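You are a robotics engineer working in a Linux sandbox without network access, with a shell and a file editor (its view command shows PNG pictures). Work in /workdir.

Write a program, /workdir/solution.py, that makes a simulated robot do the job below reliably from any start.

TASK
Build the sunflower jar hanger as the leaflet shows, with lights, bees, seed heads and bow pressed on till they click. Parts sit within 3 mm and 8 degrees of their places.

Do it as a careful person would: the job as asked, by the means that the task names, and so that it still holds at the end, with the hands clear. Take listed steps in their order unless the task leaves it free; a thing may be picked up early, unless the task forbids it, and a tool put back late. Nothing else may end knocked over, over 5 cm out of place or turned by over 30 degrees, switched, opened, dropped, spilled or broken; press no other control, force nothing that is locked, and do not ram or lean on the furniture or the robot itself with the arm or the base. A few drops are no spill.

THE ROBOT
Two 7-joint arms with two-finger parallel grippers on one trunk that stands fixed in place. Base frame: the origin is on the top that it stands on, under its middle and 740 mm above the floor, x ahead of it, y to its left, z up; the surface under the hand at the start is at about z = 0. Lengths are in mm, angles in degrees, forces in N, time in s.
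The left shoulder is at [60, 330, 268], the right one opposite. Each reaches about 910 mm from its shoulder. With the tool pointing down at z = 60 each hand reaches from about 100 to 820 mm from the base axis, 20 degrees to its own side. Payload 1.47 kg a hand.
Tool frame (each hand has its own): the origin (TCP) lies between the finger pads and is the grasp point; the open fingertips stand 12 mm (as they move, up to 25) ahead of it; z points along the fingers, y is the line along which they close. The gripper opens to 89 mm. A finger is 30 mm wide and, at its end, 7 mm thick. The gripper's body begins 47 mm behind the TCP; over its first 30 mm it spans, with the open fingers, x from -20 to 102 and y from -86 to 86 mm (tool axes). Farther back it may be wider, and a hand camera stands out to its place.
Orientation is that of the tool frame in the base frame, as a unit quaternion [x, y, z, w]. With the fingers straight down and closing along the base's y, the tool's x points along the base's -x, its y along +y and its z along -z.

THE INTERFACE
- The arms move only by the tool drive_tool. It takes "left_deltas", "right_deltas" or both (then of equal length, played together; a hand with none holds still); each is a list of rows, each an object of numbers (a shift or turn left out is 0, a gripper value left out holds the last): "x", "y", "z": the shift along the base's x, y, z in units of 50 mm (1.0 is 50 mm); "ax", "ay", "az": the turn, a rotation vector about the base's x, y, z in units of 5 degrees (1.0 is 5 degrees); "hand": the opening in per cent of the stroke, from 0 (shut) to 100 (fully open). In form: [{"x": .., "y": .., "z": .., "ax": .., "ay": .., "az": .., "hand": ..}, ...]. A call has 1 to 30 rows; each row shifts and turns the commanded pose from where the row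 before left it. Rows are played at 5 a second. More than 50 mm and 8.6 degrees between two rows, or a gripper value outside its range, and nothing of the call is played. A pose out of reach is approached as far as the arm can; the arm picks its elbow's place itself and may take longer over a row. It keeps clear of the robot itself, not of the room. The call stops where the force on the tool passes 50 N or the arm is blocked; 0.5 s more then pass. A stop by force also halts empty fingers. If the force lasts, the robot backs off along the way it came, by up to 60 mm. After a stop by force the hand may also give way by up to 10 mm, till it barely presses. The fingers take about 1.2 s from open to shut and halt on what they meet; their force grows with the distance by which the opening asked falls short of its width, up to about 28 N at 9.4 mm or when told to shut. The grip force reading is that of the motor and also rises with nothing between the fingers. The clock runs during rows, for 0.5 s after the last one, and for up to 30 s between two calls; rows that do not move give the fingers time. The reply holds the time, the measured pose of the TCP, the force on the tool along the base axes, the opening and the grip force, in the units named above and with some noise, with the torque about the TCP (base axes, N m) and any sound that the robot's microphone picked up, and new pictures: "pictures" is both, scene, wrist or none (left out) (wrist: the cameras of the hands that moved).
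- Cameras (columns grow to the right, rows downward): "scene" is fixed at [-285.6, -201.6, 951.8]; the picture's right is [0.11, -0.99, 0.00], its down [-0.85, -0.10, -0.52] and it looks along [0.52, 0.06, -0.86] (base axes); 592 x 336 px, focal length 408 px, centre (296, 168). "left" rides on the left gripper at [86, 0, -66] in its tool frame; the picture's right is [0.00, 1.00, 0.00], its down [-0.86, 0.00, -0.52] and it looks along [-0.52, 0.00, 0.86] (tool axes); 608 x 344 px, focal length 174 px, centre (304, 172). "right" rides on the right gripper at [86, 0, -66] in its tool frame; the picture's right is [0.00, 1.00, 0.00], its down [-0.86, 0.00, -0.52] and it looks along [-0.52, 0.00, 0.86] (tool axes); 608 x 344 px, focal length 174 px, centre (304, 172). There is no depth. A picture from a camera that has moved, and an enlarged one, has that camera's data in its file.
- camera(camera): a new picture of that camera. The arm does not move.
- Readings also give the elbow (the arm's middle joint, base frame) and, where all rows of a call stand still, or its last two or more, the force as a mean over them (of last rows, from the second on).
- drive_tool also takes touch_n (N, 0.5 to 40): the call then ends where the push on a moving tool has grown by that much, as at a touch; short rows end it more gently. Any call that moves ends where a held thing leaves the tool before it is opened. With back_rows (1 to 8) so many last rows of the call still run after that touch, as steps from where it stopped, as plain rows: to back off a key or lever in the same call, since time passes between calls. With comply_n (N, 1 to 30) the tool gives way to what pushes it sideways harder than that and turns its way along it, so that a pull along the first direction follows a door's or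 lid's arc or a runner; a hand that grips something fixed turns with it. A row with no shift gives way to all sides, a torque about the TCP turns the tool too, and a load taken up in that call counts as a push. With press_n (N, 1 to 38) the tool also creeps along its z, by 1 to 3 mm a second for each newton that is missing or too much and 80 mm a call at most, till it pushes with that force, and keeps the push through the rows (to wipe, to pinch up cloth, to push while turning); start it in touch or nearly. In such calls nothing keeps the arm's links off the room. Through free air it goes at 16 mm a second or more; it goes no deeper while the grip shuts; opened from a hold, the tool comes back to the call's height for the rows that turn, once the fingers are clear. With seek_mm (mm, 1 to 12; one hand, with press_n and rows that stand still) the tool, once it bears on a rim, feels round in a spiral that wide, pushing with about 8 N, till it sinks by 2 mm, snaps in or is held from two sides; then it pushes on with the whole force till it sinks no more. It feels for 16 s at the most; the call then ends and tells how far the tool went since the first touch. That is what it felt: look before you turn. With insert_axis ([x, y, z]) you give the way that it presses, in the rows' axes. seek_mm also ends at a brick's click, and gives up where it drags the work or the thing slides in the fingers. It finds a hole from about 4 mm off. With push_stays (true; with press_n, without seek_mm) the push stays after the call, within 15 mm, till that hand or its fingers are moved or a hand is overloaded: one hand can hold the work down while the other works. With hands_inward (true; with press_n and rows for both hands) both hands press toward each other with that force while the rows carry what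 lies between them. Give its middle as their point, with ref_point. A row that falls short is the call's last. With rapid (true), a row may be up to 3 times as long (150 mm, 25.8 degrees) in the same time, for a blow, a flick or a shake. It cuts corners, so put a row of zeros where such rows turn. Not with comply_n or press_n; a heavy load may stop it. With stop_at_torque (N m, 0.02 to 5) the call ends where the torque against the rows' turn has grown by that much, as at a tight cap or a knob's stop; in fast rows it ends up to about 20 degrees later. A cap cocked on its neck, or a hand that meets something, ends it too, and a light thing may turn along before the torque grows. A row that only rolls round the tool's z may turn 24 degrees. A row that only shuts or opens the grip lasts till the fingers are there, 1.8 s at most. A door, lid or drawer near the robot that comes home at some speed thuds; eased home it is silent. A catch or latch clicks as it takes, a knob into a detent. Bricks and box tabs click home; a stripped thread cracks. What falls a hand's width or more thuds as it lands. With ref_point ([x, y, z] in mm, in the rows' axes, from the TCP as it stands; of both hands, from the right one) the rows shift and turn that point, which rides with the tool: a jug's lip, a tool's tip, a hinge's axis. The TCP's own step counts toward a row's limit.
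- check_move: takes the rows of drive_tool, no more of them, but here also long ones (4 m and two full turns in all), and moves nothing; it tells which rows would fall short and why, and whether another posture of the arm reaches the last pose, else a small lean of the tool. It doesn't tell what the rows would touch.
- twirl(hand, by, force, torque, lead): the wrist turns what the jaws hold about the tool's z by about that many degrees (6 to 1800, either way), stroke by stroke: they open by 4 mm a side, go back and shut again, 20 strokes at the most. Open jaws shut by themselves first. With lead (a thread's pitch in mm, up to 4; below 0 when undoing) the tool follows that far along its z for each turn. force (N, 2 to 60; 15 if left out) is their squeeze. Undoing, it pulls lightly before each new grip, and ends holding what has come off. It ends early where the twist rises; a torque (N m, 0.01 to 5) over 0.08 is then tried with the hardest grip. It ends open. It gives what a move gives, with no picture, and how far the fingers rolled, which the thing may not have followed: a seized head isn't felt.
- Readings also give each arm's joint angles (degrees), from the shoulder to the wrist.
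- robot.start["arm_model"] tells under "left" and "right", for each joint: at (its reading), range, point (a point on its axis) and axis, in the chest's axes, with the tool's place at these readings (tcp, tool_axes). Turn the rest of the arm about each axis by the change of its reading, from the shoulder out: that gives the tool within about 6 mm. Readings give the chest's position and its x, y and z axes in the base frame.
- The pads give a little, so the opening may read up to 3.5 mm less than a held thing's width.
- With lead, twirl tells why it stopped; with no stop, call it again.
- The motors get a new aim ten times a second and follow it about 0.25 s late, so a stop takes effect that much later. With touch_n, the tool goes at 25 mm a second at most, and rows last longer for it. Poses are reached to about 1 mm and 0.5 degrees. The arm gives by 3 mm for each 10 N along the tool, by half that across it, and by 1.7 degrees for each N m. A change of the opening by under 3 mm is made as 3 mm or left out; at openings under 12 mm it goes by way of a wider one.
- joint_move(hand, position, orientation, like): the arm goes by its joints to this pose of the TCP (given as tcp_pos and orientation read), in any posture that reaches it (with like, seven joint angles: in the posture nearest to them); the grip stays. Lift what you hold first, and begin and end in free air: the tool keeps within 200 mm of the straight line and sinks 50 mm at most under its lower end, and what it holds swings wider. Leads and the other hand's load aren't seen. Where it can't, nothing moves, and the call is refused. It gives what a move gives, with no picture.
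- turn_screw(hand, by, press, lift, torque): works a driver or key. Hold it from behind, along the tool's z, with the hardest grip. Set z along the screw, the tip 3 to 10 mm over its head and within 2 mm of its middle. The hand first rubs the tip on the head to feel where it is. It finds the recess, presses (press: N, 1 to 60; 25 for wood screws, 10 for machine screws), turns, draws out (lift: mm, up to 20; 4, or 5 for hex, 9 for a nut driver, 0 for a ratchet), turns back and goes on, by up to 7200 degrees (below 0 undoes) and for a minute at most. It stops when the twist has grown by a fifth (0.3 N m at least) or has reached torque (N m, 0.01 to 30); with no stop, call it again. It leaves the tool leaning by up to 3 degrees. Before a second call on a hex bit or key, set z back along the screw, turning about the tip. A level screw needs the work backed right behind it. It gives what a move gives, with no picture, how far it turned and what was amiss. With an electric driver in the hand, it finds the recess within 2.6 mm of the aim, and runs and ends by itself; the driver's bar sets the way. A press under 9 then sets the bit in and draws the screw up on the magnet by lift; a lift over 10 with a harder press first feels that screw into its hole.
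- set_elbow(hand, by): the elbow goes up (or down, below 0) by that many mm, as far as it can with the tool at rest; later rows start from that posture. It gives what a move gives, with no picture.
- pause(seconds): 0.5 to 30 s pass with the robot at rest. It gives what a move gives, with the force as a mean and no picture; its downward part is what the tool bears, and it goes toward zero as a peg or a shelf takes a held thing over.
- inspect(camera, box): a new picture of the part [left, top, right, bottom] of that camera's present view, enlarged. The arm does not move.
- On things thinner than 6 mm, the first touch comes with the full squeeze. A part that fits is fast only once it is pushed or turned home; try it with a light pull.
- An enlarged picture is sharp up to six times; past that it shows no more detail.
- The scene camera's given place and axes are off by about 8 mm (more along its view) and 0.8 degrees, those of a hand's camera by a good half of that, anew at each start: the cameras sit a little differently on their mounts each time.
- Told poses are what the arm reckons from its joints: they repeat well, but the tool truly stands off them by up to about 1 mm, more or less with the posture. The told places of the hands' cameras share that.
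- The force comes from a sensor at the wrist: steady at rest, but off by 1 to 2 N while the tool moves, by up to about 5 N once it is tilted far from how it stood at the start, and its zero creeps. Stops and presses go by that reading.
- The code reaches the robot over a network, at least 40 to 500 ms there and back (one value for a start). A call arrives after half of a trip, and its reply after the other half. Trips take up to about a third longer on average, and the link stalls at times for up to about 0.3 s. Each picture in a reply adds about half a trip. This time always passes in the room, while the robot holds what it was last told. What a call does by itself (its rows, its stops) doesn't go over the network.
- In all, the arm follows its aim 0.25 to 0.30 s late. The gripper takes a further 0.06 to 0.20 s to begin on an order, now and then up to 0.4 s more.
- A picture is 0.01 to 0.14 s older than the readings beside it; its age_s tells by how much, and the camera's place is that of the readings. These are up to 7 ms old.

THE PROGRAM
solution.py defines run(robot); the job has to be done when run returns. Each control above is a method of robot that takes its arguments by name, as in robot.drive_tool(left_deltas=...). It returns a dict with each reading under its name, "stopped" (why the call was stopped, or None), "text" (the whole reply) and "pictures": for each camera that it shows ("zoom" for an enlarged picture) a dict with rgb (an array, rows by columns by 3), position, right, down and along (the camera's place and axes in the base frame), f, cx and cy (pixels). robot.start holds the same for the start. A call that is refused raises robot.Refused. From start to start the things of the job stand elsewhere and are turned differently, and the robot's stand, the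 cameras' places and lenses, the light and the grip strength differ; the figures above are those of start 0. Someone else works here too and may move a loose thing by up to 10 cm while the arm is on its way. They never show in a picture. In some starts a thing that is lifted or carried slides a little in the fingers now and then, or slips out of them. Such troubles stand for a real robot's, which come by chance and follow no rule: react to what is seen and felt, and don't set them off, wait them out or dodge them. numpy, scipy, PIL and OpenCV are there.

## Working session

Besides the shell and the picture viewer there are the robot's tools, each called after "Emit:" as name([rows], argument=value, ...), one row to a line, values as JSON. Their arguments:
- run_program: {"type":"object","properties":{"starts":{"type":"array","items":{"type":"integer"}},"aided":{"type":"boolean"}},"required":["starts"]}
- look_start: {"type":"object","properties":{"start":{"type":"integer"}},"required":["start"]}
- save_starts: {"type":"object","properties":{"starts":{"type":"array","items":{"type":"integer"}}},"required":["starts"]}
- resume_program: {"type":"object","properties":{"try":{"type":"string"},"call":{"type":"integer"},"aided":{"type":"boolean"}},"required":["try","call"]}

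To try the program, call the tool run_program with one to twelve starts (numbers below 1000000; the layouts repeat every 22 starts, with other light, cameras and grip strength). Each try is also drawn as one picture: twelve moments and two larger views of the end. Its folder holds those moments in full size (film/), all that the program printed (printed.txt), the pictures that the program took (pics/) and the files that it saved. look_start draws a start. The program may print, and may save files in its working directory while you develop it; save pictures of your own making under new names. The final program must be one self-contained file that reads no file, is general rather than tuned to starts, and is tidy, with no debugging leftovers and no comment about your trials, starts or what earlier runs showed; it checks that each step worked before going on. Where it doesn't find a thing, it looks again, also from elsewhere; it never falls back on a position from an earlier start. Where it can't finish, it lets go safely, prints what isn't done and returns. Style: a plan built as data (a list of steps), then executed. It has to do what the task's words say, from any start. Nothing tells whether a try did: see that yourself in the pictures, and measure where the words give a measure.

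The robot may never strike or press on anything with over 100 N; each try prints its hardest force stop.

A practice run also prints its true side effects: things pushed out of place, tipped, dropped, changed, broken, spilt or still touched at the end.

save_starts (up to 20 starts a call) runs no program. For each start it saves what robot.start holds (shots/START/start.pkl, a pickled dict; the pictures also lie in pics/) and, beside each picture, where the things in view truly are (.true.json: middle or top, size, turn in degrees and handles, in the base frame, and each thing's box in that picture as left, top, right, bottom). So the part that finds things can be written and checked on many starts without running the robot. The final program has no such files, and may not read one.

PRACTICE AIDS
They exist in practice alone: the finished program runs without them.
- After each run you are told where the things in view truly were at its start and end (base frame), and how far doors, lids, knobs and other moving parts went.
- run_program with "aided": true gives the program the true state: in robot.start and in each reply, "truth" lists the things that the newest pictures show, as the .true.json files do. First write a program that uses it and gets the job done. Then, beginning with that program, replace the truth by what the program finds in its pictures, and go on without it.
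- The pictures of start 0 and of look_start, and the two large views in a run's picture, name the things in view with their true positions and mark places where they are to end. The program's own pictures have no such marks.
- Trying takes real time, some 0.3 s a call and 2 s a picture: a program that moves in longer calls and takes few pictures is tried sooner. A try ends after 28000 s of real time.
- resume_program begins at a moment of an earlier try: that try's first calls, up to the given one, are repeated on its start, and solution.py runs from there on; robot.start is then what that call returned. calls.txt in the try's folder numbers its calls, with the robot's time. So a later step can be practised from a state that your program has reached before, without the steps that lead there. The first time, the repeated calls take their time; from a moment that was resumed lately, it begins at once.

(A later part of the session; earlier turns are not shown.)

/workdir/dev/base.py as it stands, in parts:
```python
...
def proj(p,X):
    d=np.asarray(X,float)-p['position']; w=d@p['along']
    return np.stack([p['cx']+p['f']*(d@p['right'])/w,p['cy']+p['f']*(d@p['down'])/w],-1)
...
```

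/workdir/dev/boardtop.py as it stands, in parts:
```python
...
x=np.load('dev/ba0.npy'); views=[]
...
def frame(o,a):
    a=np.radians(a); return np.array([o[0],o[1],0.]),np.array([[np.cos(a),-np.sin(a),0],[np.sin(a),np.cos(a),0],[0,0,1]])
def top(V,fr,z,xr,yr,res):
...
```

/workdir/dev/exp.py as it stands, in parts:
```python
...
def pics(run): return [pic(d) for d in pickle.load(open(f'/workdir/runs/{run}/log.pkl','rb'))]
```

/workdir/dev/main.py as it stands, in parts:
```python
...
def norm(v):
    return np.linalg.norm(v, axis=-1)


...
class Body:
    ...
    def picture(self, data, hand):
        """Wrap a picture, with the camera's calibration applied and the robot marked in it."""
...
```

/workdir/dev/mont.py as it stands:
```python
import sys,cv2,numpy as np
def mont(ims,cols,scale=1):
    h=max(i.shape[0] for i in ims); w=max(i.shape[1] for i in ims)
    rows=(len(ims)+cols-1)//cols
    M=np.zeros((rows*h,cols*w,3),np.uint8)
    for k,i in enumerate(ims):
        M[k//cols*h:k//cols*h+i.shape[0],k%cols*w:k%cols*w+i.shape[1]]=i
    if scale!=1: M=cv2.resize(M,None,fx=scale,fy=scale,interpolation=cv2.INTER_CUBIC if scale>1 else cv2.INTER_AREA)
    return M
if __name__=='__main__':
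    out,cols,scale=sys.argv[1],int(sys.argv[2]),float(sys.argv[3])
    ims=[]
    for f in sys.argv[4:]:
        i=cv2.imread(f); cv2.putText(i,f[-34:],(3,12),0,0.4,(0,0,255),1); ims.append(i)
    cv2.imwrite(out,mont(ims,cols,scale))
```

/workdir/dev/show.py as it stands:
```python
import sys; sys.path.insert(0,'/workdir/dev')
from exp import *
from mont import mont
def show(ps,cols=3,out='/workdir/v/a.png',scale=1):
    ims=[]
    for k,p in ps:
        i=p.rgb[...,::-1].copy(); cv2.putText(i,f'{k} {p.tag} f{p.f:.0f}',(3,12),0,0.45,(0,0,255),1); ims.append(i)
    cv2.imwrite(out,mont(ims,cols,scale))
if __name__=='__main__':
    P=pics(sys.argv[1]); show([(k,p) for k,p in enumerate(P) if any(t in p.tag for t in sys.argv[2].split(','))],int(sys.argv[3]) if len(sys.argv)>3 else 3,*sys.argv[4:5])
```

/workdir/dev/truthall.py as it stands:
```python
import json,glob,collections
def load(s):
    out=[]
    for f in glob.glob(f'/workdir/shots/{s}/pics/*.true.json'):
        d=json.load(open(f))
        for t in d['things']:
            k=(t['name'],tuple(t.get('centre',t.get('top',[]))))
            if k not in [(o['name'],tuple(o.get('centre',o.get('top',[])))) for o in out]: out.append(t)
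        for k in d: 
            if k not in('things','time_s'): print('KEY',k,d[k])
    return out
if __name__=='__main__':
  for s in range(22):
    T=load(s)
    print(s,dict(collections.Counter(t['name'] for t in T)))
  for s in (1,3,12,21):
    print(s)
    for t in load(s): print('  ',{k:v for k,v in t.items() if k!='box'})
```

View /workdir/v/a.png

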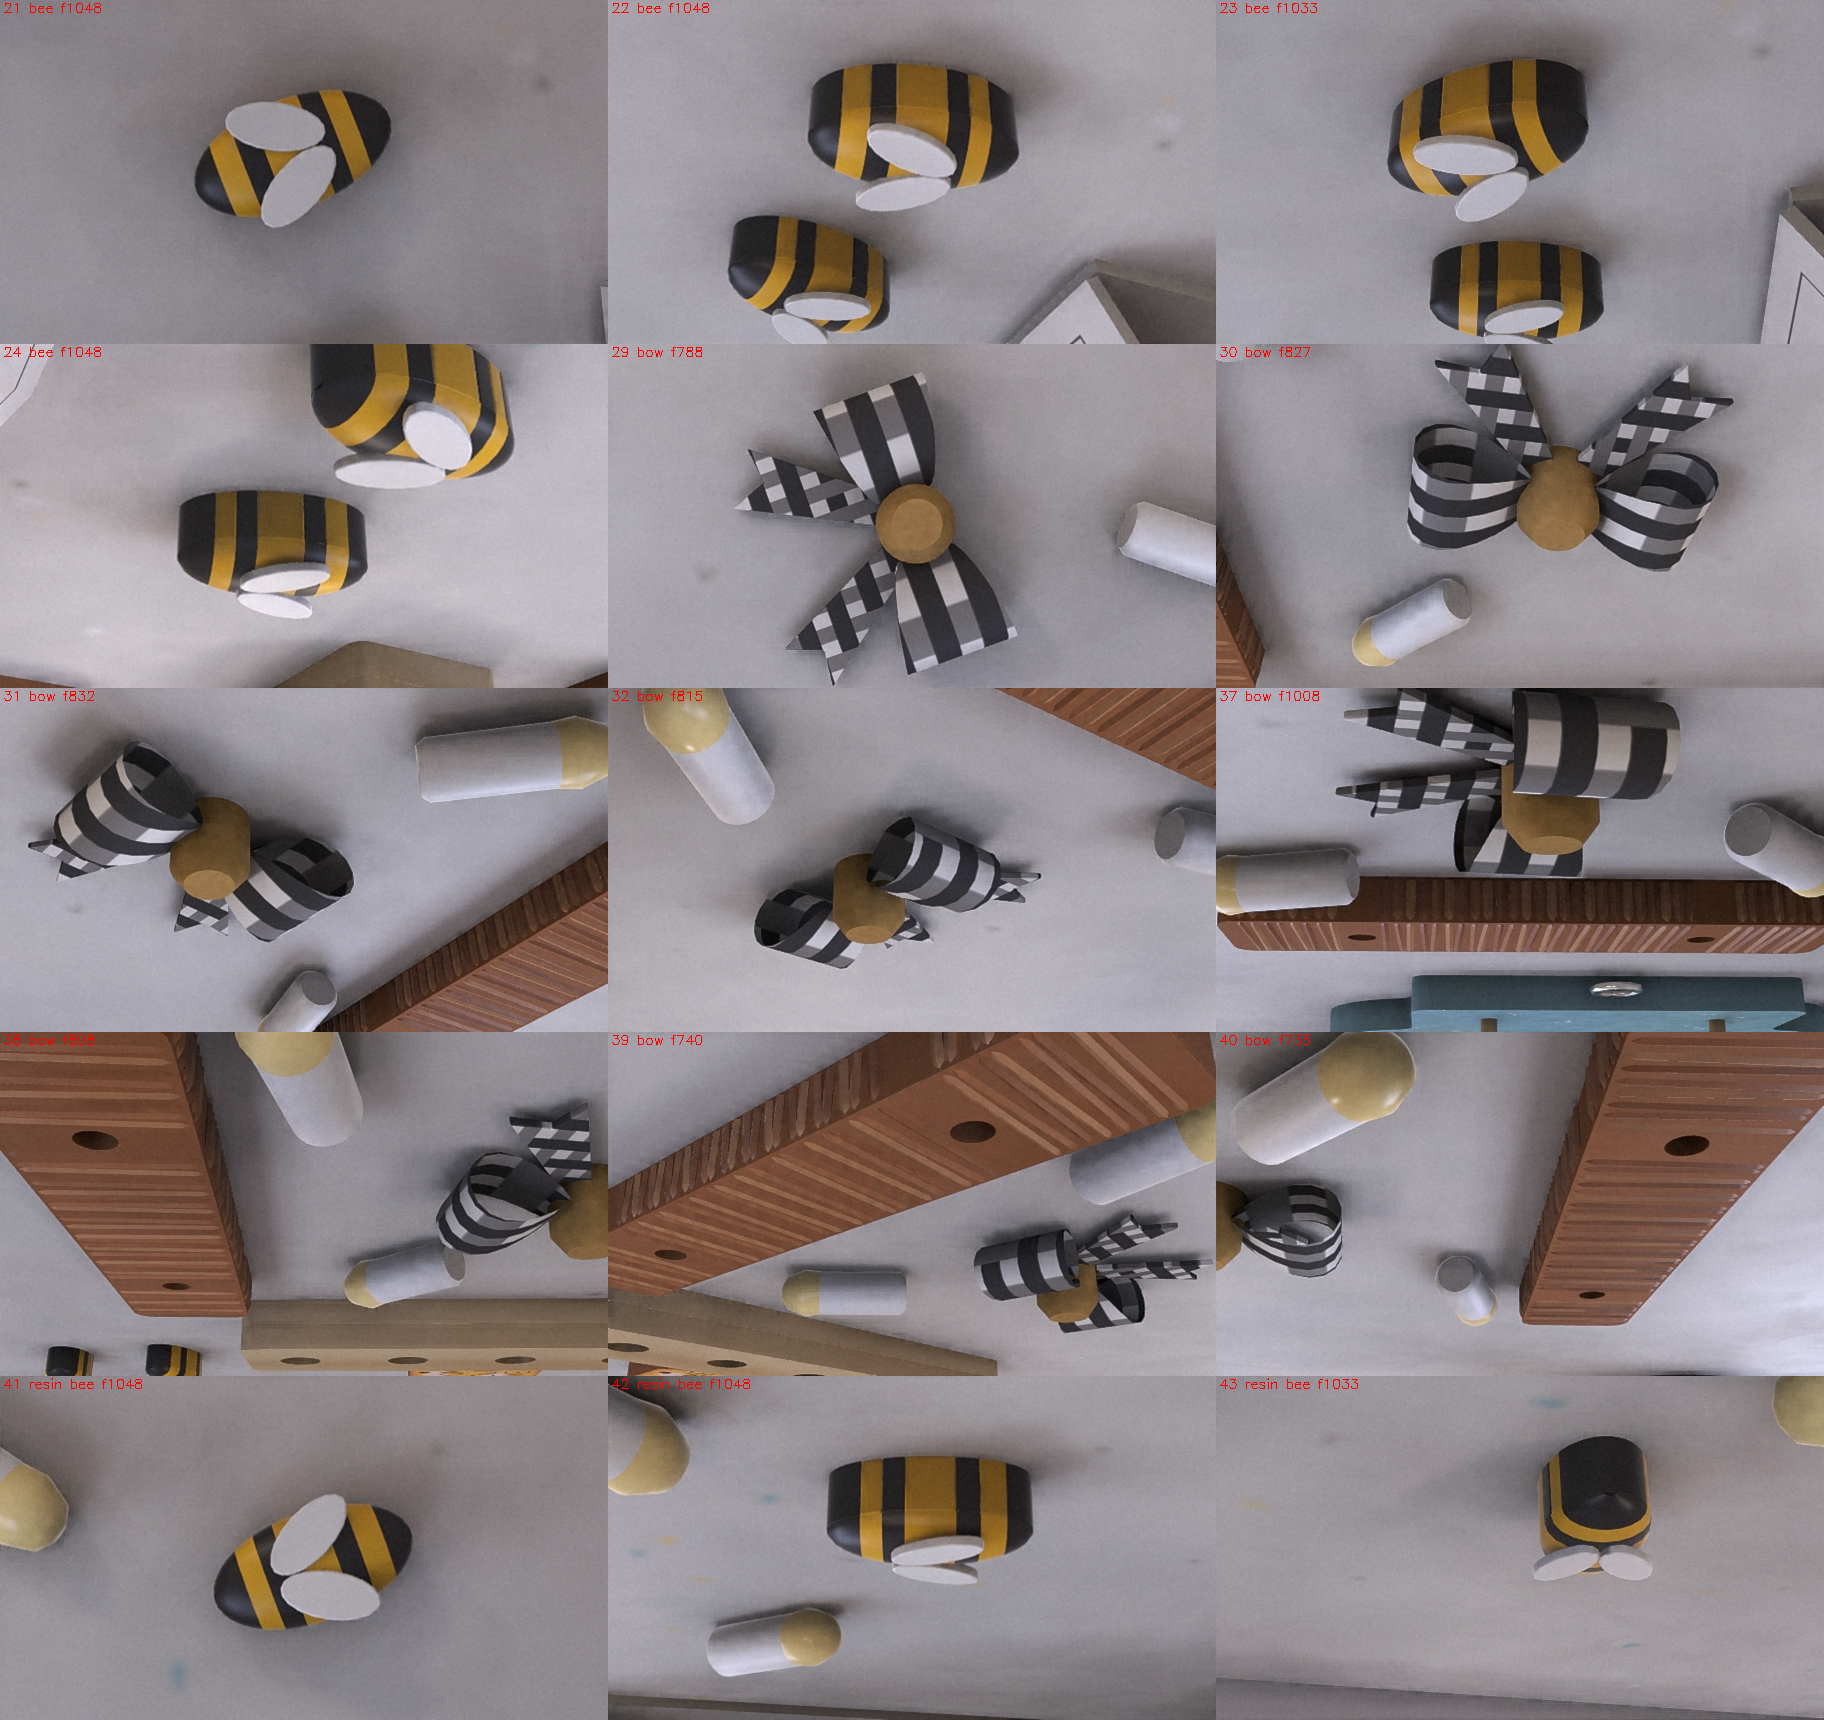

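View /workdir/v/b.png

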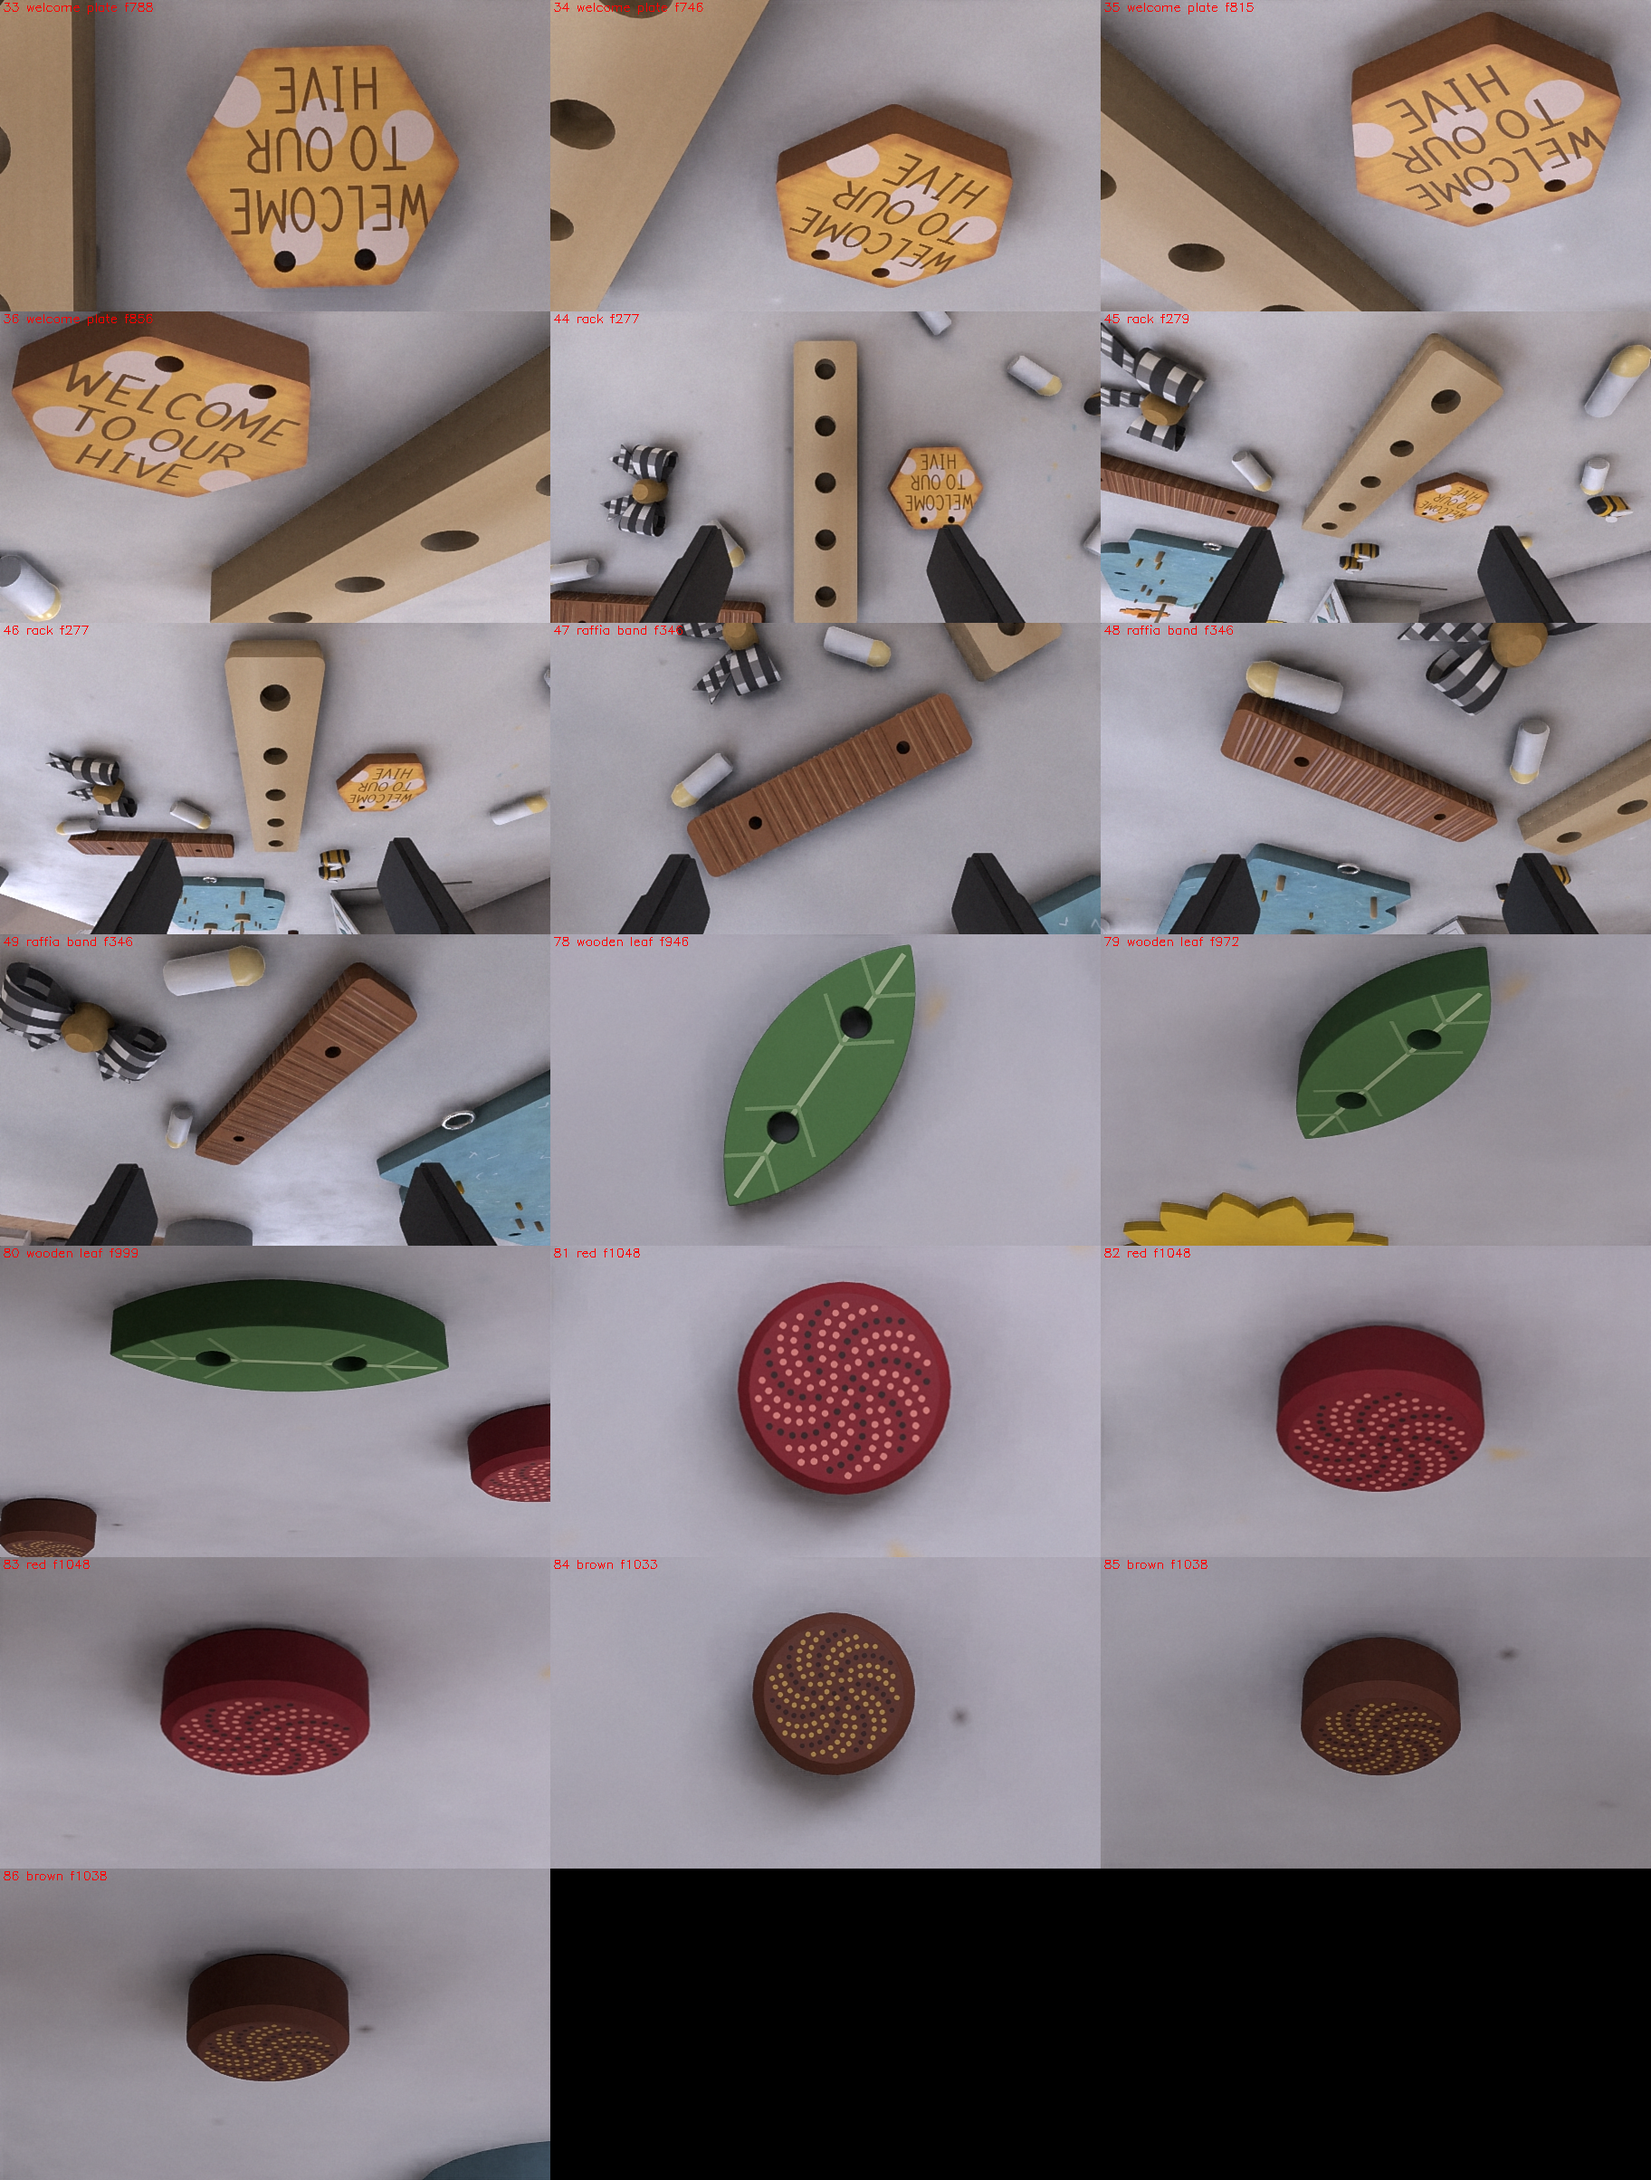

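```bash
cd /workdir
python3 - <<'E'
import sys; sys.path.insert(0,'dev')
from boardtop import *
from scipy import ndimage
fr=frame([281,-212],-131)
# outline points from the top views
pts=[]
for vi in (0,4,7):
    im=top(views[vi],fr,Z,(-180,180),(-115,115),0.2).astype(float)
    b=np.log(im[...,2]+10)-np.log(im[...,0]+10); g=im.sum(2)
    m=((cv2.GaussianBlur(b,(0,0),1)>0.2)&(g>200)).astype(np.uint8)
    m=cv2.morphologyEx(m,cv2.MORPH_OPEN,np.ones((5,5)))
    c=max(cv2.findContours(m,cv2.RETR_EXTERNAL,cv2.CHAIN_APPROX_NONE)[0],key=len)[:,0]
    pts.append(np.c_[c[:,0]*0.2-180,115-c[:,1]*0.2])
P=np.vstack(pts)
def sd(x,P):
    a=np.radians(x[0]); Q=(P-[0,x[1]])@np.array([[np.cos(a),-np.sin(a)],[np.sin(a),np.cos(a)]])
    def rr(x0,x1,h,r0,r1):
        r=np.where(Q[:,0]<(x0+x1)/2,r0,r1)
        d=np.abs(Q-[(x0+x1)/2,0])-np.c_[(x1-x0)/2-r,h-r]
        return np.linalg.norm(np.maximum(d,0),axis=1)+np.minimum(d.max(1),0)-r
    return np.minimum(rr(x[2],x[3],x[4],x[5],x[6]),rr(x[7],0,x[8],x[9],x[9]))
r=least_squares(sd,[-0.4,0,-103,172,105,36,36,-150,70,5],args=(P,),loss='cauchy',f_scale=0.2)
print(r.x.round(2),np.median(abs(r.fun)))
im=top(views[7],fr,Z,(-160,-50),(-115,-50),0.1)[...,::-1].copy()
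X,Y=np.meshgrid(np.arange(-160,-50,0.1),np.arange(-50,-115,-0.1)); d=sd(r.x,np.c_[X.ravel(),Y.ravel()]).reshape(X.shape); im[abs(d)<0.06]=(0,0,255)
im2=top(views[7],fr,Z,(100,180),(-115,-50),0.1)[...,::-1].copy()
X,Y=np.meshgrid(np.arange(100,180,0.1),np.arange(-50,-115,-0.1)); d=sd(r.x,np.c_[X.ravel(),Y.ravel()]).reshape(X.shape); im2[abs(d)<0.06]=(0,0,255)
cv2.imwrite('v/a.png',np.hstack([im,im2]))
from mont import mont
ims=[]
for X in ([-130,43,22],[-94,-50,16],[13,35,32],[101,-34,32],[80,63,18],[-12,-41,16],[-14.5,-87.4,10],[-130,-43,22]):
    Xw=np.array(X)@fr[1].T+fr[0]
    for vi in (3,6):
        best=None
        for p in views[vi][1:]:
            uv=proj(p,Xw); mg=min(uv[0],608-uv[0],uv[1],344-uv[1])
            if best is None or mg>best[0]: best=(mg,p,uv)
        _,p,uv=best
        ims.append(cv2.warpAffine(p['rgb'][...,::-1],np.array([[-2.,0,uv[0]*2+112],[0,-2,uv[1]*2+112]]),(224,224),flags=cv2.INTER_CUBIC))
cv2.imwrite('v/b.png',mont(ims,8))
E
```

```text
[  -0.52   -0.94 -102.54  171.83  105.72   37.65   36.88 -150.56   70.5     6.67] 0.1350596912935771
```

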